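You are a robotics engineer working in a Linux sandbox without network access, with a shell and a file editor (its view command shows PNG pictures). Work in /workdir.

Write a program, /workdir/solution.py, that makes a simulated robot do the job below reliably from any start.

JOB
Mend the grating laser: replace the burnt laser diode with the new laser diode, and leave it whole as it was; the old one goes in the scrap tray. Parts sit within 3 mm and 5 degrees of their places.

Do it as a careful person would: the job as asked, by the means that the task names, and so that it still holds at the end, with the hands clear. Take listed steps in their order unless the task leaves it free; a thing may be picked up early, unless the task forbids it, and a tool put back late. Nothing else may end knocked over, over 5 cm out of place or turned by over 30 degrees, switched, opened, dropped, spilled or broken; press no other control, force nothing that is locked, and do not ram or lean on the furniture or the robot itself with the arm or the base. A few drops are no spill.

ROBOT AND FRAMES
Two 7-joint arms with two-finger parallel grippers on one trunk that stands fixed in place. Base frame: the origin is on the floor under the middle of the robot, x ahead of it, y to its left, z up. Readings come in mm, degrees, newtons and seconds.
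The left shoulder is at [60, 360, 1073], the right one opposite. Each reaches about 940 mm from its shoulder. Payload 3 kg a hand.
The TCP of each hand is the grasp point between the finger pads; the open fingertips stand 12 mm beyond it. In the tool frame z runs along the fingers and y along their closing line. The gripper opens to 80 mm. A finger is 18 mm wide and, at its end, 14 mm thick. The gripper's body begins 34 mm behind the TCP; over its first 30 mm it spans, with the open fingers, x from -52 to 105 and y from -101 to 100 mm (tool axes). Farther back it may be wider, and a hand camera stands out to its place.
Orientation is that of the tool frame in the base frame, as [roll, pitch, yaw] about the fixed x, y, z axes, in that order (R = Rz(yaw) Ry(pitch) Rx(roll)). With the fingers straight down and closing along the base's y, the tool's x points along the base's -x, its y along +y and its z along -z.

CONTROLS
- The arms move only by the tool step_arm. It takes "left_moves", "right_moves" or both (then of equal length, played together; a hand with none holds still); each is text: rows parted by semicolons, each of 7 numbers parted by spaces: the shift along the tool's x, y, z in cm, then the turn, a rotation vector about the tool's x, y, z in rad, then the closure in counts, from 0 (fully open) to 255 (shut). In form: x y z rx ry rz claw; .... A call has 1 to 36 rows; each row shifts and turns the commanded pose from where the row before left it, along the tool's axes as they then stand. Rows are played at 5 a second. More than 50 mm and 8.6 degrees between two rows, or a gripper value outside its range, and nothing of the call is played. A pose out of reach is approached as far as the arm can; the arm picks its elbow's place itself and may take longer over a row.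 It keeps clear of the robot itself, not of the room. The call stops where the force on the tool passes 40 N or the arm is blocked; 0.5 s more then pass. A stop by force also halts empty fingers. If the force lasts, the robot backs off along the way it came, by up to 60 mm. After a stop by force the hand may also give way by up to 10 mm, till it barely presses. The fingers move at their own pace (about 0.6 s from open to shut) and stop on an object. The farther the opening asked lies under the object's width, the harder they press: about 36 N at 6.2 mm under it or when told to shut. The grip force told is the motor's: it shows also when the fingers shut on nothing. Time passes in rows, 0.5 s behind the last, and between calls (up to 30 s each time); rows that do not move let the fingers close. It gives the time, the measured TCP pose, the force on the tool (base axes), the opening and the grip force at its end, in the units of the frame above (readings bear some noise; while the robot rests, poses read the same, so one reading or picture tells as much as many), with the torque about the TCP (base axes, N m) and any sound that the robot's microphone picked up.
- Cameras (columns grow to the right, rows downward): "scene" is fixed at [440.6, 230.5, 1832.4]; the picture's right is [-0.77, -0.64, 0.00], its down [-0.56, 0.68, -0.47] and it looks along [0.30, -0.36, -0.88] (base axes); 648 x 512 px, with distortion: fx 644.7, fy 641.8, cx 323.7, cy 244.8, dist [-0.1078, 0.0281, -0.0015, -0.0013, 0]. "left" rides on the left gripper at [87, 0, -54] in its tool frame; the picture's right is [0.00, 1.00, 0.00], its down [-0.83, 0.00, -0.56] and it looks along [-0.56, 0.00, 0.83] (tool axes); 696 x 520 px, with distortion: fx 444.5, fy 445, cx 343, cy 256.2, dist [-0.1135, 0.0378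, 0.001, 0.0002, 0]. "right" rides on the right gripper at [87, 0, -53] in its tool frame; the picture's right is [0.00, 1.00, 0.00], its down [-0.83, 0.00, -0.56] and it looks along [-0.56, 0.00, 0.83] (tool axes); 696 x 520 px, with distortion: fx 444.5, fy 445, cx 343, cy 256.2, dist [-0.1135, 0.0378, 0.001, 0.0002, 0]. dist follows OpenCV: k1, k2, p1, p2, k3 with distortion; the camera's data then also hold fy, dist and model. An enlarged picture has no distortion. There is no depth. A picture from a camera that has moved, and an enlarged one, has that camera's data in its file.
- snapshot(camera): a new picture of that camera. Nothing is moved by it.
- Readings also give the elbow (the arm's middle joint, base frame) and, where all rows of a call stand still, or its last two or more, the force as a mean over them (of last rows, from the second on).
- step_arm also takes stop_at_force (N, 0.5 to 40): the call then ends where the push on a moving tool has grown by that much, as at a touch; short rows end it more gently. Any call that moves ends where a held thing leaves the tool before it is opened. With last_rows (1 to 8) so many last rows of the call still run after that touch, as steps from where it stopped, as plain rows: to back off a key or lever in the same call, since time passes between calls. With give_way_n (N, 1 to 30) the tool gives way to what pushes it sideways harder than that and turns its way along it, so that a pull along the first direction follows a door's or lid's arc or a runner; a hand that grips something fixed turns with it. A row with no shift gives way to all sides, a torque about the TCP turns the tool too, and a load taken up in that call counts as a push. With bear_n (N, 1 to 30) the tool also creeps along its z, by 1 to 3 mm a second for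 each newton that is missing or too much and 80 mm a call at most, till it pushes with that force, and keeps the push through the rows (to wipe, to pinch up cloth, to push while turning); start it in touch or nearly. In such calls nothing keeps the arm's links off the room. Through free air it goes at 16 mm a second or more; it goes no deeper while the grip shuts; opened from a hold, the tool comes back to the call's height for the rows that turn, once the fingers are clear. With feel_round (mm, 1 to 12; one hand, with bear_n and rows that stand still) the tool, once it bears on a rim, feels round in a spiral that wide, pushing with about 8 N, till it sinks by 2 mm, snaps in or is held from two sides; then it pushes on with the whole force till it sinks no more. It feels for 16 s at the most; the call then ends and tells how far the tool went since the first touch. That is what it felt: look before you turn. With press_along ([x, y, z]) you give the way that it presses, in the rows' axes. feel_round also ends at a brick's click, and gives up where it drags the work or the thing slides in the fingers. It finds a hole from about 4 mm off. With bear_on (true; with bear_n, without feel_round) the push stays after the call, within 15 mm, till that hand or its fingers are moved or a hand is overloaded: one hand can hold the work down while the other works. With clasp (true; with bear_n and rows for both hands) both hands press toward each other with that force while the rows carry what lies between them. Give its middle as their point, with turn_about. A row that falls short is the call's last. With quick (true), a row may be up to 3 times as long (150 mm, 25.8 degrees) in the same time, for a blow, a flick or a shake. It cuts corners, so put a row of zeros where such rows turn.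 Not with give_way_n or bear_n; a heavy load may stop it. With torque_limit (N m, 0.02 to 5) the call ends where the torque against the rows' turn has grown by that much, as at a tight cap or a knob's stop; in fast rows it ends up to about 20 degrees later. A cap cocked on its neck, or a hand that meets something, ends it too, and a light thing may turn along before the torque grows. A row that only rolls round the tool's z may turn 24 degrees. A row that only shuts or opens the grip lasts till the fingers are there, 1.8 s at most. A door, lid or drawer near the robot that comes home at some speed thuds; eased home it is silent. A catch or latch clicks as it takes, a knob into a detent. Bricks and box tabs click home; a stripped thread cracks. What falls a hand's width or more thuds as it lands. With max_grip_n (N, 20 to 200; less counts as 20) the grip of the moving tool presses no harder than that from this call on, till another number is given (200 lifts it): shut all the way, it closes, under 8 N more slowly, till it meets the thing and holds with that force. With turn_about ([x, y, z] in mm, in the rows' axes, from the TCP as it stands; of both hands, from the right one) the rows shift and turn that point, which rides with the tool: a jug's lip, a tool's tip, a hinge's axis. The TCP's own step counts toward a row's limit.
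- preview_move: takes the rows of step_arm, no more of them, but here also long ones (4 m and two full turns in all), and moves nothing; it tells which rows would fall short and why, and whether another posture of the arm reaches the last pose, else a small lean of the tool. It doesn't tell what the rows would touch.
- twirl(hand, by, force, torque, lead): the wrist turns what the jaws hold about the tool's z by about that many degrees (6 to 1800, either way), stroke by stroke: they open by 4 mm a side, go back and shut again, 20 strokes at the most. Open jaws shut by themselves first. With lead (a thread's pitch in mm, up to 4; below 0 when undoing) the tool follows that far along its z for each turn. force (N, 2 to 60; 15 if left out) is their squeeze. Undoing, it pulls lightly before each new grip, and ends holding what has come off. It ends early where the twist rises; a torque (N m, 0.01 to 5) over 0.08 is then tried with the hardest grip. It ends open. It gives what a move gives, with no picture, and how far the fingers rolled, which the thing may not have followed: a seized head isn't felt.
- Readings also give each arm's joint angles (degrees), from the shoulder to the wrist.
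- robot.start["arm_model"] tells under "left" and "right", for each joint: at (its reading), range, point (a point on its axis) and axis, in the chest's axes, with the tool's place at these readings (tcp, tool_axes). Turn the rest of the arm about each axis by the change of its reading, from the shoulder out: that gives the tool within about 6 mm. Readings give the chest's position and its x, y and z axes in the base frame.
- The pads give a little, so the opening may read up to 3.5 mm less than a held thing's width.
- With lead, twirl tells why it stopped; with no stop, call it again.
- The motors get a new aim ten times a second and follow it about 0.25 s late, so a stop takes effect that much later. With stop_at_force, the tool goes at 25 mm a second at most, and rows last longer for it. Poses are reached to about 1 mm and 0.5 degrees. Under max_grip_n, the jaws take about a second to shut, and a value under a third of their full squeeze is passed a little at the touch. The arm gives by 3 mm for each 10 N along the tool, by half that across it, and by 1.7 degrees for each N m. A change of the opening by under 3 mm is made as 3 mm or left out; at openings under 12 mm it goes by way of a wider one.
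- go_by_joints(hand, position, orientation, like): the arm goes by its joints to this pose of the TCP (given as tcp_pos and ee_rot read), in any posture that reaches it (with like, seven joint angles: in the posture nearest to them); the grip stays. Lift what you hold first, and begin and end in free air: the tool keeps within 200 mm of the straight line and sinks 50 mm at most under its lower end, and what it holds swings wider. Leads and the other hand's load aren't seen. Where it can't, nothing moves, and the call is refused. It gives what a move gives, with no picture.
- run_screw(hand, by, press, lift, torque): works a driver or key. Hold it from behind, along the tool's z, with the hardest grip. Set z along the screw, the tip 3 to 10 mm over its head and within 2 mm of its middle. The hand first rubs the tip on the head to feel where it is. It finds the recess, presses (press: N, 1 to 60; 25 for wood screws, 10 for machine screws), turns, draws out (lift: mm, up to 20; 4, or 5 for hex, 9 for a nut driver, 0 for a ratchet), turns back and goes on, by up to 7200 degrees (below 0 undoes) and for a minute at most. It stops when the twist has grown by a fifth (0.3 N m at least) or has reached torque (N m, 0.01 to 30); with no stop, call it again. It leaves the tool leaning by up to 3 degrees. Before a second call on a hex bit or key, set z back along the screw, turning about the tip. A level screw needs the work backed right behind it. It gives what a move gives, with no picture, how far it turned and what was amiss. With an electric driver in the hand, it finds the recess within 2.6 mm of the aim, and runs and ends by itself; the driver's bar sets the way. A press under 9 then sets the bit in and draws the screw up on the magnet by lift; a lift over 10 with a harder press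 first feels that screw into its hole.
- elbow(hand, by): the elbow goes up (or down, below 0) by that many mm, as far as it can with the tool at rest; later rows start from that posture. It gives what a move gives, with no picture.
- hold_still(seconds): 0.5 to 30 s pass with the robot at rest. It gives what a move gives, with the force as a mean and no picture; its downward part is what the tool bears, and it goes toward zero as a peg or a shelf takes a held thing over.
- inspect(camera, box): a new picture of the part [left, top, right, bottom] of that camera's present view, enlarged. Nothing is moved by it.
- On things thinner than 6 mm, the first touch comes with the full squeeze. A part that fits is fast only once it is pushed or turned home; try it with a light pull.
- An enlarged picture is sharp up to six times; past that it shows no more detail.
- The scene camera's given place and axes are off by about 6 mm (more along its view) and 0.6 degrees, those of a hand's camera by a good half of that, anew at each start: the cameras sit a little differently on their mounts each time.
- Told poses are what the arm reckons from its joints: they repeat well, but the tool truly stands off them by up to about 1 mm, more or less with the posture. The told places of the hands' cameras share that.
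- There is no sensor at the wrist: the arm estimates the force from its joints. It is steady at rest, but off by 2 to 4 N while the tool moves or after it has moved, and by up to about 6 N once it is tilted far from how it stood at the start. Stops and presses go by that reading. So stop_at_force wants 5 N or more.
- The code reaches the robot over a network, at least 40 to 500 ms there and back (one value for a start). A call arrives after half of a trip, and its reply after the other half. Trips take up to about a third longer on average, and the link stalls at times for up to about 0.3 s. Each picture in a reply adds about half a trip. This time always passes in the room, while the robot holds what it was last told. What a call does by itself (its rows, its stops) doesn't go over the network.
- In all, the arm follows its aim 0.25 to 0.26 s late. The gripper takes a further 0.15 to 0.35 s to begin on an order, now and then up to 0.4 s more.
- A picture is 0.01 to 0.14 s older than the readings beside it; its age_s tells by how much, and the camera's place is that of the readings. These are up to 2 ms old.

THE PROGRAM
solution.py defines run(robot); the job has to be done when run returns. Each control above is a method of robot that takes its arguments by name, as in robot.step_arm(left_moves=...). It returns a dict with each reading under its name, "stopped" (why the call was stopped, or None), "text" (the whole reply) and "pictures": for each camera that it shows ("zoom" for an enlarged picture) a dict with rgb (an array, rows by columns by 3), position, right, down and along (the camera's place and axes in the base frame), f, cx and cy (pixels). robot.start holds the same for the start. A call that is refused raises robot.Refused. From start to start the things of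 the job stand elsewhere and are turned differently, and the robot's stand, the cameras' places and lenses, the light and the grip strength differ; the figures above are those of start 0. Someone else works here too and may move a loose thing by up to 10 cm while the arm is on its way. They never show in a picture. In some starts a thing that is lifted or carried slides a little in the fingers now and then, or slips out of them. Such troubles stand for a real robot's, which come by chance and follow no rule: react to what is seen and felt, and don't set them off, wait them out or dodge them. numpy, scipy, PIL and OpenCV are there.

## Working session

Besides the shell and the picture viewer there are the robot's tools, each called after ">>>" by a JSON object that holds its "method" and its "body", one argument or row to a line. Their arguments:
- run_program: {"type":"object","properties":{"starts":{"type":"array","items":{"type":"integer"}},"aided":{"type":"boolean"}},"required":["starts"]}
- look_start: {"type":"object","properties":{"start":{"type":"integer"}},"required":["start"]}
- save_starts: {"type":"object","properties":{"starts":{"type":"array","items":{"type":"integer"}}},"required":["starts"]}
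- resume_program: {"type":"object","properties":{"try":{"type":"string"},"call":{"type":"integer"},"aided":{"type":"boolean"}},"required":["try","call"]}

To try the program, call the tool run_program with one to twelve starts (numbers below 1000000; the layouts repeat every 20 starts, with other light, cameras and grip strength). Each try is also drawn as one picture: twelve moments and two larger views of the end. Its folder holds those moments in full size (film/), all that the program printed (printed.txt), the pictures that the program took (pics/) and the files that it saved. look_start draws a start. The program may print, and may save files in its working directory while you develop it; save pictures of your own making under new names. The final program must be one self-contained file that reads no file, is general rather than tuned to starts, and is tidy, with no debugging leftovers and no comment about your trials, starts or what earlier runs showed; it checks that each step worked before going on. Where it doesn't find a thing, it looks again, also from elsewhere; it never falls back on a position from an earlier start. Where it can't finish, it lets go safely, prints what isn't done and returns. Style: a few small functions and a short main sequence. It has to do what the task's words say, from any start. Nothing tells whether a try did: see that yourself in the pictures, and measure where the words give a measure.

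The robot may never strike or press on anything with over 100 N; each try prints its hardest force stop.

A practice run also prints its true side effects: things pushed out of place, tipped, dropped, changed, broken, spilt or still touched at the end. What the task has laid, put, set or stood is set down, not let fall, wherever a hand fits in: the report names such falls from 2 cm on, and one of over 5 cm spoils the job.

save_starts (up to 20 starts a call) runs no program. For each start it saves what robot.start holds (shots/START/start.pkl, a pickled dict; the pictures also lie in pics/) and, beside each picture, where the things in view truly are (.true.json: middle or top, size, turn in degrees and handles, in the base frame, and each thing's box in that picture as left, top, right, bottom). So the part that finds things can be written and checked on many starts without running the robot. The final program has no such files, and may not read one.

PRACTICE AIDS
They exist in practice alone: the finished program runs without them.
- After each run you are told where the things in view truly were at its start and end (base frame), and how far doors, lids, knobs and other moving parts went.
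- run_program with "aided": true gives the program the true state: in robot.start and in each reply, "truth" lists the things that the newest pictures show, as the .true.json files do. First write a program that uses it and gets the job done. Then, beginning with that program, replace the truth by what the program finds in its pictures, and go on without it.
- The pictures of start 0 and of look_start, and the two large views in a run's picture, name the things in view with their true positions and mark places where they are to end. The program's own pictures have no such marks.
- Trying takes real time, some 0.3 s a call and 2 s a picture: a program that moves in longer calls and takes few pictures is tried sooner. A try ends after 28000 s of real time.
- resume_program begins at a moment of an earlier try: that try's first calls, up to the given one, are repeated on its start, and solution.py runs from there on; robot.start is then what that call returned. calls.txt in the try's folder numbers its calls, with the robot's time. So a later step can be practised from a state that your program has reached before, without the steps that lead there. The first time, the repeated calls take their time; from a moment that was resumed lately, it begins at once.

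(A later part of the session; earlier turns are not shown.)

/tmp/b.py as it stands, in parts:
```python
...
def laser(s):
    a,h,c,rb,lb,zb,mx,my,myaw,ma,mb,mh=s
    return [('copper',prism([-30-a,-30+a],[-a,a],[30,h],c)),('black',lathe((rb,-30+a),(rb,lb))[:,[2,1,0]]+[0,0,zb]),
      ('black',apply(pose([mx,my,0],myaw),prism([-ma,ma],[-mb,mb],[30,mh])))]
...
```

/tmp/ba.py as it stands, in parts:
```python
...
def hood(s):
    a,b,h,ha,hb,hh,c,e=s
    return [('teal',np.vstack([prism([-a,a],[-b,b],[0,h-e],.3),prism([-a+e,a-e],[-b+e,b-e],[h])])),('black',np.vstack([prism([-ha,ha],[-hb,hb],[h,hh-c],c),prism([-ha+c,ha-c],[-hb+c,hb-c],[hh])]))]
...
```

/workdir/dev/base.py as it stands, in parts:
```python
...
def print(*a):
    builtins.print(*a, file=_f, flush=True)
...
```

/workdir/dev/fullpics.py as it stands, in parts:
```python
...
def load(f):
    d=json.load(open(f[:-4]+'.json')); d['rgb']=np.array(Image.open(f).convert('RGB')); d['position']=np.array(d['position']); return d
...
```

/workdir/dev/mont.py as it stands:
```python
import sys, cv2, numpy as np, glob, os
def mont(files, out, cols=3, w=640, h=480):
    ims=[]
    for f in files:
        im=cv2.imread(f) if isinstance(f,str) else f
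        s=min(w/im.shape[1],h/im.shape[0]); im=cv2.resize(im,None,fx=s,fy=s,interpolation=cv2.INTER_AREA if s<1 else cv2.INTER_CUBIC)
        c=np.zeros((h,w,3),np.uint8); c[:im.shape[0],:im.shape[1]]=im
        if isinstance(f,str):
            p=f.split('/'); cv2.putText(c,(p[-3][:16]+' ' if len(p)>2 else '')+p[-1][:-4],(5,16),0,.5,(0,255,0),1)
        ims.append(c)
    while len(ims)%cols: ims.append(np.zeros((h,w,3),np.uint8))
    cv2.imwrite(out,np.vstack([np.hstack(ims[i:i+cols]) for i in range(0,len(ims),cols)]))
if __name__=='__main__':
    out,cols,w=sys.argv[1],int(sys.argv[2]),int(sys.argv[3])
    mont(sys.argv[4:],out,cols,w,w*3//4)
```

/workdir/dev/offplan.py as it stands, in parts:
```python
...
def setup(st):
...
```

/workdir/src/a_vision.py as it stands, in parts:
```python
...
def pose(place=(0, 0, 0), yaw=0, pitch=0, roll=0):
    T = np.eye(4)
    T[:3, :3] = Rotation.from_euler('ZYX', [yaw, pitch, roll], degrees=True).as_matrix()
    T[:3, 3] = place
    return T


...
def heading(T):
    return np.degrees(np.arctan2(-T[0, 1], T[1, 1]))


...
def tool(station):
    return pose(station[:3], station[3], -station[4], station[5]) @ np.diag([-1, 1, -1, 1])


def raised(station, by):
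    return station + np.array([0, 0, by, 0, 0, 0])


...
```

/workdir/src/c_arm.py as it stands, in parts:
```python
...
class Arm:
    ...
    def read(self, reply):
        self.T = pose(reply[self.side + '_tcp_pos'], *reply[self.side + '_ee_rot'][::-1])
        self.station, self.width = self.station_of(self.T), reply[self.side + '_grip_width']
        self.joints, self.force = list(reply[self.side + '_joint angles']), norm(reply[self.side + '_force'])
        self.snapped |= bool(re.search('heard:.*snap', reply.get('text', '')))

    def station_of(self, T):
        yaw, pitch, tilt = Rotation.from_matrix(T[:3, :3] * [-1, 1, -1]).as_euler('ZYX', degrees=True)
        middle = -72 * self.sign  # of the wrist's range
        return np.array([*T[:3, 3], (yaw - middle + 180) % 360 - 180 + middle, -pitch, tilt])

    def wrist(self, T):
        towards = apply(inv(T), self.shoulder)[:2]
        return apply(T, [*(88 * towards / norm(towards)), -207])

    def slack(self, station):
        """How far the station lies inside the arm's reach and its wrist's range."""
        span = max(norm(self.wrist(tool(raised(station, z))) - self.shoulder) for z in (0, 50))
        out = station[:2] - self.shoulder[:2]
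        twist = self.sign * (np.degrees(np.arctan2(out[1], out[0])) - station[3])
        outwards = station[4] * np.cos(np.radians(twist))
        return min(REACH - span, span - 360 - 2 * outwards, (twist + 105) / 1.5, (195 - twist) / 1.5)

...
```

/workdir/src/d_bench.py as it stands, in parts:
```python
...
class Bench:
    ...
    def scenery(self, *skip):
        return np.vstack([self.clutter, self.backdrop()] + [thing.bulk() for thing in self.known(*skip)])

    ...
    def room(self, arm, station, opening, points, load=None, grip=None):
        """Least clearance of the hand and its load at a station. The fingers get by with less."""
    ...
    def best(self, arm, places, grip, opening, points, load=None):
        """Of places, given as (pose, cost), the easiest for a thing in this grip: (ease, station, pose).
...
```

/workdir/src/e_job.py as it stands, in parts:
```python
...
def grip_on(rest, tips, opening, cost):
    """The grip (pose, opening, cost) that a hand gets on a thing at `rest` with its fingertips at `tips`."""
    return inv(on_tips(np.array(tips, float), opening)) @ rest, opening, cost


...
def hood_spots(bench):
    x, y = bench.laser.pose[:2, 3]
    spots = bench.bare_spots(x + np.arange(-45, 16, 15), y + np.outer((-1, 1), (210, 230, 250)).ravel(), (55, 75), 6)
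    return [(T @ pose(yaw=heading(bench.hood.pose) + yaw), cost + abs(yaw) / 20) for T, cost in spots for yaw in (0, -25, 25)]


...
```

```bash
cd /workdir; cat src/e_*.py; cat dev/debug.py
```

```text
# ---------------------------------------------------------------- grips and places

def grip_on(rest, tips, opening, cost):
    """The grip (pose, opening, cost) that a hand gets on a thing at `rest` with its fingertips at `tips`."""
    return inv(on_tips(np.array(tips, float), opening)) @ rest, opening, cost


def secure(grip):
    """Whether enough of a diode's body lies well inside the pads."""
    x, _, z = apply(grip[0], grid([0], [0], range(-12, 13))).T
    return np.sum((np.abs(x) < 6.5) & (z < 8.6)) > 4


HOOD_GRIPS = [grip_on(np.eye(4), (0, 0, 60, yaw, lean, 0), 32, abs(lean) / 20)
              for yaw, lean in product((0, 180), (-40, -30, -15, 0, 10, 20))]
# Slanted grips serve both a lying and an upright diode; flat ones take a lying diode by its sides or its ends.
SLANTED_GRIPS = [grip_on(LYING, (5, 0, .5, 0, -lean, 0), 25, abs(lean - 46) / 4) for lean in (40, 46, 52)]
FLAT_GRIPS = [grip_on(LYING, (x, 0, .5, yaw, lean, tilt), 25, abs(x) / 3 + abs(lean) / 20 + abs(tilt) / 3)
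              for x, yaw, lean, tilt in product((0, -7, 7, -12, 12), (0, 180), (-45, -30, -15, 0, 15, 26), (0, -8, 8))]
FLAT_GRIPS += [grip_on(LYING, (-5, y, z, yaw, lean, 0), 44, 2 + abs(y) / 3 + z / 2 + abs(lean) / 20)
               for y, z, yaw, lean in product((0, -5, 5), (.5, 3), (90, 270), (-45, -35, -27, -20, -12, 0, 15, 26))]
FLAT_GRIPS = list(filter(secure, FLAT_GRIPS))
HOLD_SPOTS = [(-57, 0), (-54, -25), (-6, -31), (8, -23), (4, 26)]  # on the plate, in the laser's frame


def hood_spots(bench):
    x, y = bench.laser.pose[:2, 3]
    spots = bench.bare_spots(x + np.arange(-45, 16, 15), y + np.outer((-1, 1), (210, 230, 250)).ravel(), (55, 75), 6)
    return [(T @ pose(yaw=heading(bench.hood.pose) + yaw), cost + abs(yaw) / 20) for T, cost in spots for yaw in (0, -25, 25)]


def diode_spots(bench):
    """Bare places beside the tray."""
    x, y = bench.tray.pose[:2, 3]
    spots = bench.bare_spots(x + np.arange(-45, 16, 20), y + np.arange(-240, 241, 30), (35, 35), 10)
    return [place for T, cost in spots for place in all_round(T @ LYING, cost)]


def regrip_spots(bench):
    """Those of the bare places from which the new diode can be taken in a slanted grip."""
    grip, opening, _ = SLANTED_GRIPS[1]
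    around = [(arm, bench.obstacles(arm, bench.new)) for arm in bench.arms]
    rated = [(T, max(bench.best(arm, [(T, cost)], grip, opening, points)[0] for arm, points in around))
             for T, cost in diode_spots(bench)]
    return [(T, max(0, 8 - ease)) for T, ease in rated if ease > 2]


def tray_spots(bench):
    return [place for x, (pitch, z) in product((0, -12, 12), ((90, 8), (65, 14)))
            for place in all_round(bench.tray.pose @ pose((x, 0, TRAY_FLOOR + z), 0, pitch), (90 - pitch) / 6)]


def socket_spots(bench):
    return all_round(bench.laser.pose @ SOCKET)


def hold_spots(bench, arm):
    """Poses in which this hand's shut fingertips can press on the laser's plate."""
    points, places = bench.scenery(), []
    for (x, y), yaw, lean in product(HOLD_SPOTS, range(0, 360, 10), (-55, 30, 43)):
        T = bench.laser.pose @ on_tips(np.array([x, y, PLATE, yaw, lean, 0.]), 0)
        towards = (bench.burnt.pose - T)[:2, 3]
        ease = bench.best(arm, [(T, 0)], np.eye(4), 0, points)[0]
        if ease > 3:
            places.append((T, (abs(y) + max(x, 0)) / 12 + 8 - .5 * ease - 4 * T[:2, 2] @ towards / norm(towards)))
    return sorted(places, key=lambda place: place[1])[:40]


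def best_hold(bench, puller, station, places):
    """The (ease, station) at which the other hand keeps clear of one that pulls from this station."""
    swept = np.vstack([hand_points(tool(raised(station, z)), 22) for z in (-12, 0, 15, 30)])
    return bench.best(bench.other(puller), places, np.eye(4), 0, swept)[:2]


# ---------------------------------------------------------------- handling

def approach(bench, thing, *wishes):
    """Bring a hand over the thing as last seen from close by; None where no grip suits."""
    arm = None
    for _ in range(5):
        way = bench.plan(thing, *wishes)
        if not way or (way[0] is arm and arm.over(way[3])):
            return way
        arm, _, _, station = way
        bench.make_way(arm)
        bench.travel(arm, raised(station, 60), 80)
        if not bench.look_round(arm, thing):
            break
    bench.tried.append((arm, station))
    raise Trouble(f'the {thing.name} is not where it was seen')


def take(bench, thing, grips, goals, least=-9, aid=None):
    """Close a hand on the thing in a grip that suits one of the goals; give the arm, or None."""
    way = approach(bench, thing, grips, goals, least, aid)
    if not way:
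        return None
    arm, grip, opening, station = way
    arm.set_opening(opening)
    arm.move(raised(station, 45), raised(station, 24))
    short = arm.touch(station)
    if short < 3.5:
        arm.set_opening(0)
    note('take', thing.name, f'short {short:.1f} width {arm.width}') #D
    if short >= 3.5 or not 10 < arm.width < opening - 4:
        bench.tried.append((arm, station))
        arm.release()
        raise Trouble(f'the fingers missed the {thing.name}')
    arm.load, arm.grip = thing, pose((station - arm.station)[:3] @ arm.T[:3, :3] * (1, 0, 1)) @ grip
    return arm


def carry(bench, arm, goals, above):
    """Bring the load over the easiest goal, see how it sits in the hand, and give that goal."""
    for _ in range(3):
        grip = arm.grip
        ease, station, goal = bench.best(arm, goals, grip, arm.width + 9, bench.obstacles(arm), arm.load)
        note('carry', arm.load.name, f'{ease:.1f}', station) #D
        if goal is None:
            raise Trouble(f'there is no room to put the {arm.load.name}')
        bench.travel(arm, raised(station, above))
        arm.measure_grip()
        if near(grip, arm.grip, 8, 6):
            return goal
    raise Trouble(f'the {arm.load.name} keeps sliding in the fingers')


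def carry_to(bench, arm, target, goals_of, above):
    """Carry the load over a goal on the target, and give that goal as seen from there."""
    for _ in range(3):
        before, goal = target.pose, carry(bench, arm, goals_of(bench), above)
        if not bench.look(arm, target):
            break
        if near(before, target.pose, 10, 10):
            return target.pose @ inv(before) @ goal
    raise Trouble(f'the {target.name} is not where it was')


def lay(arm, goal):
    """Set the load down on the goal beneath it and let go."""
    station = arm.station_of(goal @ inv(arm.grip))
    arm.move(raised(station, 22))
    short = arm.touch(raised(station, -10), 6) - 10
    note('lay', arm.load.name, f'short {short:.1f}') #D
    if abs(short) > 7:
        raise Trouble(f'the {arm.load.name} finds no footing there')
    arm.release()


def pull_out(bench, arm):
    """Draw the diode out of its socket while the other hand holds the laser down."""
    helper, station = bench.other(arm), arm.station
    ease, hold = best_hold(bench, arm, station, hold_spots(bench, helper))
    if hold is None:
        raise Trouble('there is no room to hold the laser down')
    above = raised(hold, 12)
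    behind = above - np.append(50 * tool(hold)[:3, 2], [0, 0, 0])
    bench.travel(helper, behind, 0)
    try:
        bumped = helper.follow([above], 4, stop_at_force=9)['stopped']
        short = 99 if bumped else helper.touch(raised(hold, -10)) - 10
        note('hold', helper.side, f'{ease:.1f}', hold, f'short {short:.1f}') #D
        if not -5 < short < 6:
            bench.tried.append((arm, station))
            raise Trouble('the fingertips missed the laser')
        helper.press(26, bear_on=True)
        try:
            arm.lift(30, 2.5)
            if arm.force > 13:
                arm.follow([station], 2.5)
                raise Trouble('the burnt diode sits fast')
        finally:
            helper.press(2)
    finally:
        helper.move(*([] if helper.station[2] > above[2] else [above]), behind, step=8)
        bench.make_way(arm)


def sink(arm, seat, above, rim):
    """Lower the load into its seat, feeling for it where it stops higher than `rim`; give the seat's station."""
    station = arm.station_of(seat @ inv(arm.grip))
    arm.move(raised(station, above))
    short = arm.touch(raised(station, -6), 6) - 6
    note('sink', arm.load.name, f'short {short:.1f}', arm.station - station) #D
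    if rim < short < 13:
        arm.press(10, feel_round=4)
        note('felt', arm.station - station) #D
    return station


def push_home(arm, station):
    """Stand the diode upright over its socket and push, rocking it until it snaps in or withstands a light pull."""
    arm.snapped = False
    for rock in (0, -1.5, 1.5):
        if not arm.snapped and arm.station[2] - station[2] < 8.5:
            arm.move(np.array([*(station[:2] + rock * tool(station)[:2, 2]), arm.station[2], *station[3:]]))
            arm.press(27)
            note('pushed', arm.snapped, arm.station - station) #D
    if not (arm.snapped or arm.follow([raised(arm.station, 12)], 2, stop_at_force=8)['stopped']):
        raise Trouble('the new diode does not go in')


def regroup(bench):
    """Set down whatever is held, unless it sits fast, and go back to the lookouts."""
    for arm in bench.arms:
        if arm.load and not arm.follow([raised(arm.station, 20)], 2, stop_at_force=7)['stopped']:
            try:
                bench.make_way(arm)
                lay(arm, carry(bench, arm, hood_spots(bench) if arm.load is bench.hood else diode_spots(bench), 30))
            except Trouble:
                if arm.load:
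                    arm.touch(raised(arm.station, bench.height - arm.station[2]), 6)
        if arm.load:
            arm.release()
    bench.park()


# ---------------------------------------------------------------- the job

def survey(bench):
    """finding the laser and the scrap tray"""
    for arm in bench.arms:
        bench.park(arm)
        if not arm.calibrate():
            bench.make_way(arm)
            bench.travel(arm, bench.post(arm, 'overhead'), 80)
            arm.calibrate()
    bench.search(bench.hood)
    bench.laser.pose = level(bench.hood.pose) @ inv(COVER)
    bench.centre = bench.laser.pose[:3, 3] - (50, 0, 0)
    cells = bench.centre + grid(range(-300, 300, 6), range(-500, 500, 6), [12])
    for arm in bench.arms:
        bench.park(arm)
        pic = arm.picture()
        smooth = cv2.GaussianBlur(pic.tone, (0, 0), 1.5)
        bench.views.append((pic, norm(cv2.morphologyEx(smooth, cv2.MORPH_GRADIENT, np.ones((3, 3))), axis=2)))
        bench.clutter = np.vstack([bench.clutter, cells[pic.at(pic.mask('blue'), cells) > 0] + (0, 0, 12)])
        for thing in (bench.tray, bench.holder, bench.new):
            if thing.pose is None:
                bench.look(arm, thing, pic)
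    if bench.tray.pose is None:
        bench.search(bench.tray)


def watch_laser(bench):
    """The laser's pose, always seen in the same way so that the errors of two looks cancel."""
    bench.laser.pose[2, 3] = bench.height
    bench.watcher = bench.search(bench.laser, [bench.watcher, bench.other(bench.watcher)])
    return bench.laser.pose


def open_laser(bench):
    """taking the hood off"""
    hood, laser = bench.hood, bench.laser
    if bench.seat is not None:
        bench.search(hood)
    if near(hood.pose, laser.pose, 150):
        arm = take(bench, hood, HOOD_GRIPS, hood_spots(bench))
        if not arm:
            raise Trouble('the hood is out of reach')
        arm.measure_grip()
        if bench.seat is None:
            bench.seat = level(arm.T @ arm.grip)
            laser.pose = bench.seat @ inv(COVER)
        arm.lift(12, 3)
        arm.lift(48)
        lay(arm, carry(bench, arm, hood_spots(bench), 30))
    seat = inv(watch_laser(bench)) @ bench.seat
    cover = turned(COVER, 180 * (seat[0, 0] < 0))
    bench.seat = seat if near(seat, cover, 10, 4) else cover
    bench.burnt.pose = laser.pose @ SOCKET
    note('seat', show(seat)) #D


def in_tray(bench, diode):
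    return (np.abs(apply(inv(bench.tray.pose), diode.pose[:3, 3])) < (42, 32, 24)).all()


def in_socket(bench, diode, within=13):
    if diode.pose is not None: note('in socket', diode.name, apply(inv(bench.laser.pose @ SOCKET), diode.pose[:3, 3])) #D
    return diode.pose is not None and upright(diode.pose) and near(diode.pose, bench.laser.pose @ SOCKET, within)


def find_with_laser(bench, diode):
    """Look for the laser and for a diode, which goes along with it while in the socket."""
    riding = in_socket(bench, diode)
    arm = bench.search(bench.laser)
    if riding:
        diode.pose = bench.laser.pose @ SOCKET
    bench.search(diode, [arm, bench.other(arm)])


def take_burnt_diode(bench):
    if not in_socket(bench, bench.burnt):
        return take(bench, bench.burnt, FLAT_GRIPS, tray_spots(bench))
    places = {arm: hold_spots(bench, bench.other(arm)) for arm in bench.arms}
    arm = take(bench, bench.burnt, SLANTED_GRIPS, tray_spots(bench), -9,
               lambda arm, station: best_hold(bench, arm, station, places[arm])[0])
    if arm:
        pull_out(bench, arm)
    return arm


def scrap_burnt_diode(bench):
    """putting the burnt diode in the scrap tray"""
    diode, tray = bench.burnt, bench.tray
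    bench.search(tray)
    find_with_laser(bench, diode)
    if in_tray(bench, diode):
        return
    arm = take_burnt_diode(bench)
    if not arm:
        raise Trouble('the burnt diode is out of reach')
    lay(arm, carry_to(bench, arm, tray, tray_spots, 40))
    if not (bench.look(arm, tray) and bench.look(arm, diode) and in_tray(bench, diode)):
        raise Trouble('the burnt diode is not seen in the tray')


def take_new_diode(bench):
    """Take the new diode in a slanted grip, laying it on a better place first where need be."""
    arm = take(bench, bench.new, SLANTED_GRIPS, socket_spots(bench), 4)
    if arm:
        return arm
    bench.peer(bench.new)
    spots = regrip_spots(bench)
    arm = take(bench, bench.new, FLAT_GRIPS, spots)
    if arm:
        arm.lift(20)
        lay(arm, carry(bench, arm, spots, 30))
        return take(bench, bench.new, SLANTED_GRIPS, socket_spots(bench))


def fit_new_diode(bench):
    """fitting the new diode"""
    diode, laser = bench.new, bench.laser
    find_with_laser(bench, diode)
    arm = take_new_diode(bench)
    if not arm:
        raise Trouble('the new diode is out of reach')
    if in_socket(bench, diode):
        push_home(arm, arm.station)
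    else:
        arm.lift(20)
        push_home(arm, sink(arm, carry_to(bench, arm, laser, socket_spots, 45), 16, 7.5))
    arm.release()
    if not (bench.look_round(arm, diode) and in_socket(bench, diode, 3.5)):
        raise Trouble('the new diode is not home')


def close_laser(bench):
    """putting the hood back"""
    hood, laser = bench.hood, bench.laser
    bench.search(hood)
    seat = (laser.pose if near(hood.pose, laser.pose, 70) else watch_laser(bench)) @ bench.seat
    arm = take(bench, hood, HOOD_GRIPS, [(seat, 0)])
    if not arm:
        raise Trouble('the hood is out of reach')
    arm.lift(20)
    station = sink(arm, carry(bench, arm, [(seat, 0)], 62), 58, 2)
    if abs(arm.station[2] - station[2]) > 2.5:
        raise Trouble('the hood does not go down')
    arm.release()
    seen = bench.look(arm, hood)
    note('closed', show(inv(seat) @ hood.pose)) #D
    if not (seen and near(hood.pose, seat, 8, 4) and hood.pose[2, 3] - seat[2, 3] < 2.5):
        raise Trouble('the hood sits askew')


def persist(robot, bench, step):
    """Do a step, beginning it anew from a fresh look after each mishap."""
    for attempt in range(6):
        try:
            if attempt:
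                regroup(bench)
            note('STEP', step.__name__, attempt) #D
            step(bench)
            return True
        except (Trouble, robot.Refused) as trouble:
            note('TROUBLE', trouble) #D
            print(f'{step.__name__}: {trouble}'[:150])
    return False


def run(robot):
    bench = Bench(robot)
    steps = [survey, open_laser, scrap_burnt_diode, fit_new_diode, close_laser]
    while steps and persist(robot, bench, steps[0]):
        steps.pop(0)
    persist(robot, bench, regroup)
    print('Not done: ' + ', '.join(step.__doc__ for step in steps) if steps else 'The laser is mended.')


# ================= dev only
import pickle, traceback, time
np.set_printoptions(precision=1, suppress=True, linewidth=220)
_LOG, _TRUTH, _SHOTS, _N = [], {}, [], [0]
_out = open('debug.txt', 'w')
_NAMES = {'hood': 'laser hood', 'laser': 'grating laser', 'scrap tray': 'scrap tray', 'diode holder': 'diode holder', 'new diode': 'new laser diode', 'burnt diode': 'burnt laser diode'}
def show(T):
    return f'{T[:3, 3]} yaw {np.degrees(np.arctan2(-T[0, 1], T[1, 1])):.1f} z {np.round(T[:3, 2], 3).tolist()}'
def note(*a, shot=None):
    extra = ''
    if shot:
        pic, thing, T = shot
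        t = _TRUTH.get(_NAMES[thing.name])
        if t and T is not None:
            mid = {'hood': [0, 0, 38.5], 'laser': [0, 0, 25], 'scrap tray': [0, 0, 11], 'diode holder': [0, 0, 9]}.get(thing.name, [0, 0, -5])
            extra = f'  ERR {apply(T, mid) - t["centre"]} tyaw {t["yaw"]} tilt {t["tilt"]}'
        im = np.clip(pic.rgb[:, :, ::-1] * 1.2, 0, 255).astype(np.uint8).copy()
        if T is not None:
            for c, own, n in outline(pic, thing.model, T):
                for q in pic.project(apply(T, own)): cv2.circle(im, tuple(np.round(q).astype(int)), 1, (0, 255, 0), -1)
        name = f'shot{len(_SHOTS):03d}'
        cv2.putText(im, ' '.join(map(str, a))[:44], (5, 510), 0, .8, (255, 255, 0), 2)
        cv2.imwrite(name + '.jpg', im); extra += ' ' + name
        _SHOTS.append(dict(call=_N[0], data=pic.data, white=pic.white, offset=pic.offset, name=thing.name, T=T, truth=t, note=str(a)))
    print(f'[{_N[0]}]', *a, extra, file=_out, flush=True)
_init = Picture.__init__
def _keep(self, data, white=None, offset=(0, 0, 0)):
    _init(self, data, white, offset); self.data, self.offset = data, offset
Picture.__init__ = _keep
class _Spy:
    def __init__(s, robot): s.robot, s.start, s.Refused = robot, robot.start, robot.Refused
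    def __getattr__(s, name):
        def call(**k):
            r = getattr(s.robot, name)(**k); _N[0] += 1
            for x in r.get('truth') or []: _TRUTH[x['name']] = x
            if name == 'step_arm':
                h = 'left' if 'left_moves' in k else 'right'
                more = [x for x in r['text'].split('\n') if x.startswith('heard')]
                print(f'    <{_N[0]}> {h[0]} t {r["t"]} n {k[h + "_moves"].count(";") + 1}', np.array(r[h + '_tcp_pos']), np.array(r[h + '_ee_rot']), 'F', np.array(r[h + '_force']), 'w', r[h + '_grip_width'], 'J', np.round(r[h + '_joint angles']).astype(int),
                      {a: b for a, b in k.items() if 'moves' not in a and a != 'press_along'} or '', r['stopped'] or '', *more, file=_out, flush=True)
            if name == 'preview_move' and 'every row is in reach' not in r['text']: note('PREVIEW', r['text'][:400])
            return r
        return call
_run = run
def run(robot):
    try: _run(_Spy(robot))
    except Exception as e:
        print(traceback.format_exc(), file=_out, flush=True); print('CRASH', repr(e)[:200])
    finally: pickle.dump(_SHOTS, open('shots.pkl', 'wb'))
```

```bash
cd /workdir; cat dev/offplan.py dev/mc.py dev/log.sh build.sh; ls dev runs
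```

```text
exec(open('/workdir/dev/vis.py').read())
np.set_printoptions(precision=0)
VERB[0]=False
def place(arm,st,w=80):
    arm.station=np.array(st,float); arm.T=tool(st); arm.width=w
def setup(st):
    rb=Fake(st); b=Bench(rb); Tr=truth(st); P=lambda n,z:pose([*Tr[n]['centre'][:2],z],Tr[n]['yaw']) if n in Tr else None
    b.laser.pose=P('grating laser',870); b.hood.pose=b.laser.pose@pose((0,0,24)); b.tray.pose=P('scrap tray',870); b.holder.pose=P('diode holder',870)
    b.centre=b.laser.pose[:3,3]-(50,0,0)
    for a in b.arms: place(a,b.post(a,'lookout'))
    ly=b.laser.pose[1,3]
    b.roughness=lambda T,r: 0.02 if T[1,3]<ly-100 else .3
    if 'ball driver' in Tr:
        b.clutter=apply(P('ball driver',870),shell([[(-85,-15),(-11,11),(20,24)]]))
    return b,Tr
LAST={}
def note(*a,shot=None): LAST[a[0]]=a
def desc(w): return 'NONE' if not w else f'{w[0].side[0]} e{LAST["way"][3]} y{w[3][3]:.0f} l{w[3][4]:.0f} t{w[3][5]:.0f} o{w[2]}'
def check(b,D,tag):
    t=time.time()
    spots=hood_spots(b); w=b.plan(b.hood,HOOD_GRIPS,spots,-9); out=f'{tag:2} hood {desc(w)}'
    b.hood.pose=b.best(w[0],spots,w[1],30,b.obstacles(w[0],b.hood),b.hood)[2] if w else spots[0][0]
    b.burnt.pose=b.laser.pose@SOCKET
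    places={arm:hold_spots(b,b.other(arm)) for arm in b.arms}
    w=b.plan(b.burnt,SLANTED_GRIPS,tray_spots(b),-9,lambda arm,st: best_hold(b,arm,st,places[arm])[0])
    if w:
        e,h=best_hold(b,w[0],w[3],places[w[0]])
        pts=np.vstack([hand_points(tool(raised(w[3],z)),15) for z in range(-12,31,6)])
        out+=f' | burnt {desc(w)} hold e{e:.1f} y{h[3]:.0f} l{h[4]:.0f} {apply(inv(b.laser.pose),h[:3])[:2]} gap {gap(tool(h),np.vstack([HAND,fingers(0)]),pts):.0f} {time.time()-t:.0f}s'
    else: out+=f' | NO PULL {[len(p) for p in places.values()]}'
    b.burnt.pose=None
    for T in D:
        b.new.pose=T; w=b.plan(b.new,SLANTED_GRIPS,socket_spots(b),4)
        if w: out+=f' | direct {desc(w)}'
        else:
            sp=regrip_spots(b); w=b.plan(b.new,FLAT_GRIPS,sp,-9); out+=f' | stage {desc(w)}'
    print(out,f'{time.time()-t:.0f}s',flush=True)
if __name__=='__main__':
  for st in map(int,sys.argv[1:]) if sys.argv[1:] else range(20):
    b,Tr=setup(st); d=Tr['new laser diode']
    D=[pose([*d['centre'][:2],870],d['yaw']+e)@LYING@pose((0,0,5)) for e in (90,-90)]; b.new.pose=D[0]
    check(b,D,st)
src=open('/workdir/dev/offplan.py').read(); exec(src[:src.index("if __name__")])
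def samples(st,b,Tr,n):
    rng=np.random.default_rng(st); d=Tr['new laser diode']; out=[]
    cx,cy=Tr['white lint-free cloth']['centre'][:2]
    while len(out)<n:
        a=rng.uniform(0,2*np.pi); p=np.array(d['centre'][:2])+rng.uniform(50,100)*np.array([np.cos(a),np.sin(a)])
        T=pose([*p,870],rng.uniform(0,360))@LYING@pose((0,0,5))
        if not(cx-185<p[0]<cx+115 and p[1]<cy+345): continue
        pts=np.vstack([t.bulk() for t in (b.laser,b.tray,b.holder,b.hood)])
        if gap(T,b.new.boxes,pts)<8 or (np.abs(apply(inv(b.tray.pose),T[:3,3])[:2])<(45,35)).all() or (np.abs(apply(inv(b.laser.pose),T[:3,3])[:2])<(66,42)).all(): continue
        out.append(T)
    return out
for st in map(int,sys.argv[2:]):
    b,Tr=setup(st); t=time.time()
    spots=hood_spots(b); w=b.plan(b.hood,HOOD_GRIPS,spots,-9); out=f'{st:2} hood {desc(w)}'
    b.hood.pose=b.best(w[0],spots,w[1],30,b.obstacles(w[0],b.hood),b.hood)[2] if w else spots[0][0]
    for T in samples(st,b,Tr,int(sys.argv[1])):
        b.new.pose=T; w=b.plan(b.new,SLANTED_GRIPS,socket_spots(b),4)
        if w: out+=' | D'
        else:
            sp=regrip_spots(b); w=b.plan(b.new,FLAT_GRIPS,sp,-9); out+=f' | {desc(w)}'
            if not w or float(LAST['way'][3])<0: out+=f' @{T[:2,3]} ax{np.degrees(np.arctan2(T[1,2],T[0,2])):.0f} gap{gap(T,b.new.boxes,b.scenery(b.new)):.0f}'
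    print(out,f'{time.time()-t:.0f}s',flush=True)
#!/bin/bash
# usage: log.sh run_start [from-regex] [a]  (a = also moves)
f=runs/$1/debug.txt
if [ "$3" = a ]; then sed -n "/${2:-STEP}/,\$p" $f; else sed -n "/${2:-STEP}/,\$p" $f | grep -E '^\[|heard|stopped|Trouble|Error' | grep -vE 'as much as was asked.*[^p]$'; fi | sed -E "s/stopped in row ([0-9]+) \((left|right) hand\): the force on the tool changed.*was asked;.{0,200}(heard.*)?$/TOUCH\1 \3/; s/\{'stop_at_force': ([0-9]+)\}/sf\1/; s/ z \[(-?0\.0), (-?0\.0), 1\.0\]//; s/ tyaw/ ty/; s/ tilt 0//; s/shot0?/s/; s/  +/ /g; s/\[ /[/g" | cut -c1-${W:-170}
#!/bin/bash
cd /workdir
if [ "$1" = final ]; then cat src/[a-e]_*.py | grep -v '#D$' > solution.py
else cat src/[a-e]_*.py dev/debug.py > solution.py; [ -n "$1" ] && cat "$1" >> solution.py; fi
python3 -m py_compile solution.py; wc -l solution.py
dev:
ba.pkl
base.py
colstat.py
debug.py
ed.py
exp0.py
fullpics.py
log.sh
mc.py
mont.py
offplan.py
shotset.py
showlog.py
util.py
vis.py

runs:
002_start0
003_start0
004_start0
005_start1
006_start1
007_start12
007_start2
007_start5
007_start6
008_start12
009_start2
009_start3
009_start4
010_start14
010_start5
011_start14
011_start18
011_start5
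012_start5
013_start13
013_start14
013_start17
013_start18
013_start5
013_start7
014_start13
014_start14
014_start17
014_start5
015_start10
015_start13
015_start15
015_start17
015_start18
015_start7
016_start7
017_start18
018_start18
```

```bash
cd /workdir; export OMP_NUM_THREADS=1 OPENBLAS_NUM_THREADS=1; cat dev/vis.py | head -40; (python3 dev/offplan.py 0 1 2 3 4 5 6 7 8 9 > /tmp/o1.txt 2>&1 &  python3 dev/offplan.py 10 11 12 13 14 15 16 17 18 19 > /tmp/o2.txt 2>&1; wait); cat /tmp/o1.txt /tmp/o2.txt
```

```text
import sys, pickle, glob, json, time
for _f in sorted(glob.glob('/workdir/src/[a-e]_*.py')): exec(open(_f).read())
sys.path.insert(0,'/workdir/dev')
from mont import mont
np.set_printoptions(precision=2,suppress=True,linewidth=200)
def draw(pic,model,T,crop=None,up=1,gain=1.3,reach=3,im=None):
    if im is None:
        im=np.clip(pic.rgb[:,:,::-1]*gain,0,255).astype(np.uint8).copy()
        im=cv2.resize(im,None,fx=up,fy=up,interpolation=cv2.INTER_CUBIC)
    f=lambda q:tuple(np.round((q+.5)*up-.5).astype(int))
    allp=[]
    for c,own,n in outline(pic,model,T):
        for q in pic.project(apply(T,own)): cv2.circle(im,f(q),1,(0,255,0),-1); allp.append(f(q))
    if reach:
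      for row in match(pic,model,T,reach)[0]: cv2.circle(im,f(row[3:5]),1,(255,0,255),-1)
    if crop and allp:
        a=np.maximum(np.min(allp,0)-crop,0); b=np.max(allp,0)+crop; im=im[a[1]:b[1],a[0]:b[0]]
    return im
def thing(r,name):
    for x in r['truth']:
        if x['name']==name: return x
class Fake:
    def __init__(s,st): s.start=pickle.load(open(f'/workdir/shots/{st}/start.pkl','rb'))
    def snapshot(s,camera): return s.start
    def preview_move(s,**k): return {'text':'every row is in reach'}
def truth(st):
    T={}
    for c in ('left','right','scene'):
        for x in json.load(open(f'/workdir/shots/{st}/pics/000_{c}.true.json'))['things']: T[x['name']]=x
    return T
def yaw_of(T): return np.degrees(np.arctan2(T[1,0],T[0,0]))
def show(T): return f'{T[:3, 3]} yaw {np.degrees(np.arctan2(-T[0, 1], T[1, 1])):.1f} z {np.round(T[:3, 2], 3).tolist()}'
VERB=[True]
def note(*a,shot=None):
    if VERB[0]: print('    ',*a)
 0 hood l e0.5 y-72 l20 t0 o32 | burnt l e4.5 y-96 l50 t0 o25 hold e8.3 y58 l43 [  8. -23.] gap 15 8s | stage l e-7.2 y-15 l15 t0 o44 | stage l e-0.3 y-187 l-20 t0 o44 9s
 1 hood r e10.1 y93 l-0 t0 o32 | burnt l e3.7 y-75 l44 t-0 o25 hold e5.7 y103 l30 [  8. -23.] gap 13 9s | stage r e8.8 y143 l-0 t0 o25 | stage r e8.8 y-37 l-0 t0 o25 11s
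 2 hood r e10.1 y59 l-0 t0 o32 | burnt l e2.4 y-85 l44 t0 o25 hold e5.8 y69 l30 [ 4. 26.] gap 14 9s | direct r e3.2 y84 l-40 t-0 o25 | stage r e6.7 y99 l-15 t0 o25 12s
 3 hood NONE | burnt l e5.5 y-101 l50 t0 o25 hold e9.0 y53 l43 [ -6. -31.] gap 12 9s | stage r e7.1 y14 l-0 t0 o25 | direct l e9.1 y-151 l-40 t0 o25 10s
 4 hood r e10.1 y65 l-0 t0 o32 | burnt l e4.7 y-91 l50 t0 o25 hold e8.2 y65 l30 [ 4. 26.] gap 15 10s | stage r e6.5 y128 l-0 t0 o44 | stage r e6.5 y128 l-0 t0 o44 12s
 5 hood r e10.1 y101 l-0 t0 o32 | burnt l e1.5 y-79 l44 t0 o25 hold e6.9 y121 l30 [  8. -23.] gap 12 6s | stage r e8.0 y188 l-0 t0 o25 | stage r e7.9 y8 l15 t-0 o25 7s
 6 hood r e9.6 y85 l10 t0 o32 | burnt l e3.2 y-83 l44 t-0 o25 hold e5.7 y95 l30 [  8. -23.] gap 13 8s | stage l e-2.8 y1 l-0 t-8 o25 | stage l e-4.8 y16 l15 t0 o25 9s
 7 hood r e9.1 y94 l20 t0 o32 | burnt l e3.1 y-74 l50 t-0 o25 hold e6.6 y114 l30 [  8. -23.] gap 12 5s | stage NONE | stage r e-7.0 y209 l-27 t0 o44 6s
 8 hood r e9.1 y88 l20 t0 o32 | burnt l e3.9 y-92 l44 t0 o25 hold e6.9 y108 l30 [  8. -23.] gap 12 14s | stage l e6.6 y-32 l-0 t0 o25 | stage l e5.1 y-32 l15 t0 o25 18s
 9 hood r e5.6 y86 l20 t0 o32 | burnt l e2.5 y-70 l44 t0 o25 hold e5.1 y106 l43 [  8. -23.] gap 8 14s | stage l e6.1 y-53 l-0 t0 o25 | stage l e6.0 y-53 l-0 t0 o25 20s
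10 hood r e9.6 y33 l10 t0 o32 | burnt l e-1.9 y-111 l44 t0 o25 hold e5.8 y43 l30 [ 4. 26.] gap 14 12s | stage l e7.3 y-173 l-0 t0 o25 | stage r e7.8 y7 l15 t0 o25 15s
11 hood r e9.1 y83 l20 t0 o32 | burnt l e3.7 y-85 l44 t0 o25 hold e5.7 y93 l30 [  8. -23.] gap 13 12s | stage r e6.6 y-22 l-0 t0 o44 | stage r e6.6 y158 l-0 t0 o44 15s
12 hood r e9.6 y105 l10 t-0 o32 | burnt l e5.1 y-111 l50 t0 o25 hold e9.5 y55 l30 [ -6. -31.] gap 15 9s | stage r e6.5 y161 l-0 t0 o44 | stage r e6.5 y-19 l-0 t0 o44 12s
13 hood l e5.5 y-90 l20 t0 o32 | burnt l e2.5 y-78 l44 t0 o25 hold e5.7 y100 l30 [  8. -23.] gap 13 11s | stage l e1.3 y-45 l-0 t0 o44 | stage l e0.8 y-45 l15 t0 o44 13s
14 hood r e7.1 y122 l-40 t0 o32 | burnt l e4.4 y-94 l50 t0 o25 hold e9.5 y72 l30 [ -6. -31.] gap 15 11s | stage r e8.8 y7 l-0 t0 o25 | stage r e8.8 y187 l-0 t0 o25 15s
15 hood r e9.6 y93 l10 t0 o32 | burnt l e3.6 y-87 l50 t-0 o25 hold e7.1 y113 l30 [  8. -23.] gap 12 13s | stage r e3.5 y10 l-0 t0 o25 | stage r e3.8 y25 l15 t-0 o25 17s
16 hood r e10.1 y87 l-0 t0 o32 | burnt l e4.0 y-93 l44 t0 o25 hold e6.9 y107 l30 [  8. -23.] gap 12 14s | stage r e6.5 y140 l-0 t0 o44 | stage r e7.2 y50 l-0 t0 o25 16s
17 hood r e9.6 y81 l10 t-0 o32 | burnt l e3.7 y-87 l44 t0 o25 hold e5.7 y91 l30 [  8. -23.] gap 13 14s | stage NONE | stage l e-5.3 y-67 l-0 t0 o25 15s
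18 hood r e9.6 y36 l10 t0 o32 | burnt r e-5.0 y96 l44 t0 o25 hold e-3.0 y-54 l43 [ -6. -31.] gap 4 8s | stage r e4.9 y111 l-0 t0 o44 | stage r e4.8 y111 l-0 t0 o44 10s
19 hood l e5.8 y-90 l20 t0 o32 | burnt l e3.1 y-102 l44 t0 o25 hold e7.2 y50 l43 [ -6. -31.] gap 9 8s | stage l e7.8 y-12 l-0 t0 o25 | stage l e8.0 y-12 l-0 t0 o25 10s
```

```bash
cd /workdir; export OMP_NUM_THREADS=1 OPENBLAS_NUM_THREADS=1; cat > /tmp/h.py <<'E'
src=open('/workdir/dev/offplan.py').read(); exec(src[:src.index("if __name__")])
for st in range(20):
    b,Tr=setup(st); print(st,b.laser.pose[:2,3],round(heading(b.laser.pose)))
for st in (3,0,9):
    b,Tr=setup(st); pts=b.scenery(b.hood); sp=hood_spots(b)
    print(st,[T[:2,3] for T,c in sp[::3]])
    for arm in b.arms:
        for yaw,lean in product((0,180),(-50,-40,-30,-15,0,10,20,26,32)):
            g=grip_on(np.eye(4),(0,0,60,yaw,lean,0),32,0)[0]
            s=arm.station_of(b.hood.pose@inv(g))
            span=max(norm(arm.wrist(tool(raised(s,z)))-arm.shoulder) for z in (0,50))
            print(arm.side,s[3:5],'slack %.0f span %.0f room %.0f onward %.1f'%(arm.slack(s),span,b.room(arm,s,32,pts),b.best(arm,sp,g,32,pts,b.hood)[0]))
E
python3 /tmp/h.py | awk 'NF<6 || $0 !~ /slack -[0-9][0-9]/'
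```

```text
0 [753.  29.] -72
1 [744. -77.] -87
2 [ 765. -111.] -121
3 [777.  24.] -77
4 [736. -23.] -115
5 [ 741. -136.] -79
6 [776. -84.] -95
7 [ 799. -126.] -86
8 [758.  10.] -92
9 [775.  12.] -94
10 [756.  15.] -147
11 [766.  10.] -97
12 [756. -47.] -75
13 [761.  71.] -90
14 [759. -26.] -58
15 [777. -90.] -87
16 [731. -49.] -93
17 [752. -14.] -99
18 [ 795. -117.] -144
19 [769.  84.] -90
3 [array([ 732., -186.]), array([ 732., -206.]), array([ 732., -226.]), array([ 747., -186.]), array([ 747., -206.]), array([ 747., -226.])]
right [-77. -50.] slack -0 span 703 room 15 onward 6.3
right [-77. -40.] slack -0 span 708 room 15 onward 10.7
right [-77. -30.] slack -0 span 715 room 15 onward 10.8
right [103.  20.] slack -6 span 722 room 15 onward 12.1
right [103.  26.] slack -2 span 718 room 15 onward 12.1
right [103.  32.] slack 3 span 713 room 15 onward 12.1
left [-77.  -0.] slack -4 span 720 room 15 onward -99.0
left [-77.  10.] slack 19 span 697 room 15 onward -99.0
left [-77.  20.] slack 41 span 675 room 15 onward -99.0
left [-77.  26.] slack 53 span 663 room 15 onward 0.7
left [-77.  32.] slack 64 span 652 room 15 onward 7.6
0 [array([ 708., -181.]), array([ 708., -201.]), array([ 708., -221.]), array([ 723., -181.]), array([ 723., -201.]), array([ 723., -221.])]
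right [-72. -50.] slack 2 span 695 room 15 onward 10.8
right [-72. -40.] slack 2 span 699 room 15 onward 10.8
right [-72. -30.] slack 2 span 704 room 15 onward 10.8
right [-72. -15.] slack 2 span 712 room 15 onward 10.8
right [-72.  -0.] slack -6 span 722 room 15 onward 10.8
right [108.  -0.] slack -6 span 722 room 15 onward 12.1
right [108.  10.] slack 0 span 716 room 15 onward 12.1
right [108.  20.] slack 7 span 709 room 15 onward 12.1
right [108.  26.] slack 10 span 706 room 15 onward 12.1
right [108.  32.] slack 13 span 703 room 15 onward 12.1
left [-72.  -0.] slack 20 span 696 room 15 onward -99.0
left [-72.  10.] slack 45 span 671 room 15 onward -99.0
left [-72.  20.] slack 69 span 647 room 15 onward 3.5
left [-72.  26.] slack 83 span 633 room 15 onward 7.7
left [-72.  32.] slack 95 span 621 room 15 onward 8.9
9 [array([ 730., -198.]), array([ 730., -218.]), array([ 730., -238.]), array([ 745., -198.]), array([ 745., -218.]), array([ 745., -238.])]
right [86. 10.] slack 2 span 714 room 15 onward 12.1
right [86. 20.] slack 20 span 696 room 15 onward 12.1
right [86. 26.] slack 30 span 686 room 15 onward 12.1
right [86. 32.] slack 39 span 677 room 15 onward 12.1
left [-94.  -0.] slack -7 span 723 room 15 onward -99.0
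left [-94.  10.] slack 7 span 709 room 15 onward -99.0
left [-94.  20.] slack 20 span 696 room 15 onward -99.0
left [-94.  26.] slack 27 span 689 room 15 onward -99.0
left [-94.  32.] slack 33 span 683 room 15 onward 0.4
left [ 86. -50.] slack -5 span 667 room 15 onward -99.0
left [ 86. -40.] slack -5 span 675 room 15 onward -99.0
left [ 86. -30.] slack -5 span 685 room 15 onward -99.0
left [ 86. -15.] slack -5 span 703 room 15 onward -99.0
left [86. -0.] slack -7 span 723 room 15 onward -99.0
```

```bash
cd /workdir; python3 - <<'E'
import pickle
s=pickle.load(open('shots/0/start.pkl','rb'))
for k in ('left','right'): print(k,s['arm_model'][k]['range'],s['arm_model'][k]['at'])
E
grep -h PREVIEW runs/*/debug.txt | cut -c1-330 | sort | uniq | head -20; W=200 dev/log.sh 015_start13 'STEP open' a | head -40
```

```text
left [[-164.0, 164.0], [-99.0, 99.0], [-164.0, 164.0], [6.0, 174.0], [-164.0, 164.0], [-33.0, 179.0], [-209.0, 119.0]] [6.67, -18.45, 8.38, 127.99, 2.82, 70.3, 13.66]
right [[-164.0, 164.0], [-99.0, 99.0], [-164.0, 164.0], [6.0, 174.0], [-164.0, 164.0], [-33.0, 179.0], [-209.0, 119.0]] [18.47, -17.41, 9.1, 114.79, 2.75, 82.4, 26.74]
[110] PREVIEW right hand would fall short: row 25, 26, 27, 28, 29, 30 (row 25: the arm would meet the other arm; short by 19.0 mm and 3.0 degrees; no clear posture reaches the last pose from here) 
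[112] PREVIEW right hand would fall short: row 25, 26, 27, 28, 29, 30 (row 25: the arm would meet the other arm; short by 19.0 mm and 3.0 degrees; no clear posture reaches the last pose from here) 
[114] PREVIEW right hand would fall short: row 23, 24, 25, 26, 27, 28, 29, 30 (row 23: the arm would meet the other arm; short by 5.0 mm and 1.0 degrees; no clear posture reaches the last pose from here; it does with the tool turned by [19.0, -19.0, 14.0] degrees about the base axes) 
[117] PREVIEW right hand would fall short: row 25, 26, 27, 28, 29, 30 (row 25: the arm would meet the other arm; short by 11.0 mm and 2.0 degrees; no clear posture reaches the last pose from here; it does with the tool turned by [29.0, 1.0, -6.0] degrees about the base axes) 
[118] PREVIEW right hand would fall short: row 25, 26, 27, 28, 29, 30 (row 25: the arm would meet the other arm; short by 17.0 mm and 3.0 degrees; no clear posture reaches the last pose from here) 
[126] PREVIEW right hand would fall short: row 29, 30 (row 29: the arm would meet the other arm; short by 174.0 mm and 0.0 degrees; no clear posture reaches the last pose from here; it does with the tool turned by [21.0, 21.0, 0.0] degrees about the base axes) 
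[127] PREVIEW right hand would fall short: row 29, 30 (row 29: the arm would meet the other arm; short by 172.0 mm and 0.0 degrees; no clear posture reaches the last pose from here; it does with the tool turned by [21.0, 21.0, 0.0] degrees about the base axes) 
[131] PREVIEW right hand would fall short: row 29, 30 (row 29: the arm would meet the other arm; short by 135.0 mm and 0.0 degrees; no clear posture reaches the last pose from here; it does with the tool turned by [11.0, 11.0, 0.0] degrees about the base axes) 
[22] PREVIEW left hand would fall short: row 18, 19, 20, 21, 22, 23, 24, 25, 26 (row 18: the arm would meet the other arm; short by 26.0 mm and 0.0 degrees; no clear posture reaches the last pose from here; it does with the tool turned by [-25.0, -16.0, 0.0] degrees about the base axes) 
[13] STEP open_laser 0 
[17] way hood right 7.2 [759.9 70.5 969.3 90.6 32.3 -0.4] 32 7 
 <18> l t 22.4 n 12 [510. 540.1 1183.6] [-179.8 -0.3 150. ] F [0.2 -0.7 -1.3] w 80.0 J [-2 -14 -18 117 -5 77 -48] 
 <19> r t 27.0 n 20 [759.3 72.2 1028.7] [-179.8 32.2 -89.2] F [-0.8 1.6 1.9] w 80.0 J [22 49 8 57 26 62 -74] 
[20] look right hood 0.89 0.89 [761. 71.7 892.7] yaw -89.8 z [0.0, 0.007, 1.0] ERR [1. 1. -0.8] ty -90.0 s04
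[23] way hood right 8.8 [761. 72.3 967.6 90.2 31.6 0. ] 32 7 
 <24> r t 30.0 n 1 [759.2 72.2 1028.8] [-179.8 32.2 -89.2] F [-0.8 1.6 1.5] w 31.9 J [22 49 8 57 26 62 -74] 
 <25> r t 31.4 n 4 [760.8 72. 991.7] [179.9 31.8 -89.9] F [-1.1 1.3 1. ] w 31.9 J [22 51 8 58 26 58 -75] 
 <26> r t 34.2 n 10 [760.8 72.3 967.5] [-179.7 31.5 -89.7] F [-0.1 0.6 1.6] w 31.9 J [22 52 8 60 26 56 -76] sf7 
 <27> r t 35.4 n 1 [760.9 72.2 967.5] [-179.8 31.5 -89.7] F [0.6 0.9 1.4] w 14.0 J [22 52 8 60 26 56 -76] 
[27] take hood short -0.1 width 14.0 
[28] grip hood 0.45 [-4.1 0.1 3.2] yaw 0.2 z [0.068, -0.004, 0.998] ERR [1.9 2.5 1.3] ty -90.0 s05
 <29> r t 38.3 n 7 [760.7 73.6 979.4] [-179.7 31.5 -89.7] F [-0.1 0.9 -3. ] w 14.0 J [22 52 8 59 26 57 -76] 
 <30> r t 40.3 n 7 [761.1 73.2 1027.4] [-179.7 31.5 -89.7] F [-0.4 1.3 -1.2] w 14.0 J [22 50 8 56 24 62 -73] 
[30] carry hood 12.4 [761.4 -133.5 942.1 89.9 28.1 0.2] 
 <31> r t 43.5 n 13 [761.3 -133.6 972.7] [179.7 28.1 -89.9] F [0.8 1.2 -1. ] w 14.0 J [9 37 5 83 29 58 -93] 
[32] grip hood 0.47 [1. 0.1 -0.1] yaw 0.2 z [-0.004, -0.006, 1.0] ERR [1.9 1.9 1.4] ty -90.0 tilt 3 s06
 <33> r t 45.5 n 3 [761.6 -133.6 964.1] [179.2 28.4 -90.7] F [-0.1 1.5 -0.5] w 14.0 J [8 37 5 83 30 57 -93] 
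 <34> r t 48.1 n 13 [762.7 -132.7 946.8] [179.3 28.5 -90.6] F [-1.4 0.8 -1.1] w 14.0 J [8 39 6 84 30 56 -94] sf6 TOUCH10 
[34] lay hood short 4.6 
 <35> r t 49.3 n 1 [761.3 -132.6 946.9] [179.3 28.5 -90.6] F [-0.6 2. 1.6] w 23.0 J [8 39 6 84 30 55 -94] 
 <36> r t 51.3 n 7 [761. -132.5 991.4] [179.3 28.5 -90.6] F [-0.6 1.5 0.1] w 23.0 J [8 36 6 82 29 59 -92] 
 <37> r t 52.6 n 3 [761. -132.5 991.3] [179.3 28.5 -90.6] F [-0.7 1.6 0. ] w 23.0 J [8 36 6 82 29 59 -92] 
 <38> r t 57.6 n 18 [501. -158.1 1200.3] [-179.9 7.9 -138.1] F [0. 1.4 0.3] w 79.6 J [16 -19 6 121 5 70 -21] 
[40] look right laser 0.86 0.81 [761.9 72.9 870.2] yaw -90.0 ERR [0.9 1.9 0.2] ty -90.0 s07
[40] seat [-2.8 -0.7 25.6] yaw 0.4 
[40] STEP scrap_burnt_diode 0 
[42] look right scrap tray 0.92 0.82 [638.2 54.4 866. ] yaw 6.2 ERR [3.2 5.4 -4. ] ty -174.0 s08
[44] look right laser 0.90 0.81 [762.4 73.4 869.7] yaw -89.9 ERR [1.4 2.4 -0.3] ty -90.0 s09
[46] look right burnt diode 0.57 0.70 [763. 103.9 928.2] yaw -89.8 ERR [2. 2.9 -0.8] ty -90.0 s10
[47] look right laser 0.89 0.81 [762.6 73.5 869.5] yaw -89.9 ERR [1.6 2.5 -0.5] ty -90.0 s11
[52] way burnt diode left 1.7 [764.7 112. 933.2 -101.8 44. 0. ] 25 83 
 <53> r t 71.1 n 18 [510.8 -540.4 1184. ] [-179.8 -0.1 -149.7] F [-1.4 0.6 0.8] w 79.6 J [-1 -15 -19 117 -5 77 -48] 
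 <54> l t 77.0 n 26 [765. 112. 993.5] [-179.7 43.9 78.2] F [0.2 -0.6 0. ] w 80.0 J [9 43 1 72 45 74 -109] 
[56] look left burnt diode 0.67 0.60 [761. 101.5 927.9] yaw -87.6 ERR [0. 0.5 -1.1] ty -90.0 s12
[57] look left laser 0.47 0.54 [761.2 71.8 869.2] yaw -90.1 ERR [0.2 0.8 -0.8] ty -90.0 s13
[61] way burnt diode left 4.0 [762.4 109.7 932.9 -99.6 44. 0. ] 25 86 
 <62> l t 85.3 n 1 [765. 112. 993.5] [-179.7 43.9 78.2] F [0.2 -0.6 0. ] w 25.0 J [9 43 1 72 45 74 -109] 
 <63> l t 86.7 n 4 [761.9 109.4 956.5] [179.7 44.1 80.5] F [1.3 -0.3 0.6] w 25.0 J [10 43 0 77 48 68 -111] 
 <64> l t 89.3 n 10 [762.3 109.7 932.1] [179.7 44.1 79.9] F [1.5 0.2 1.2] w 25.0 J [10 46 1 76 48 67 -113] sf7 
```

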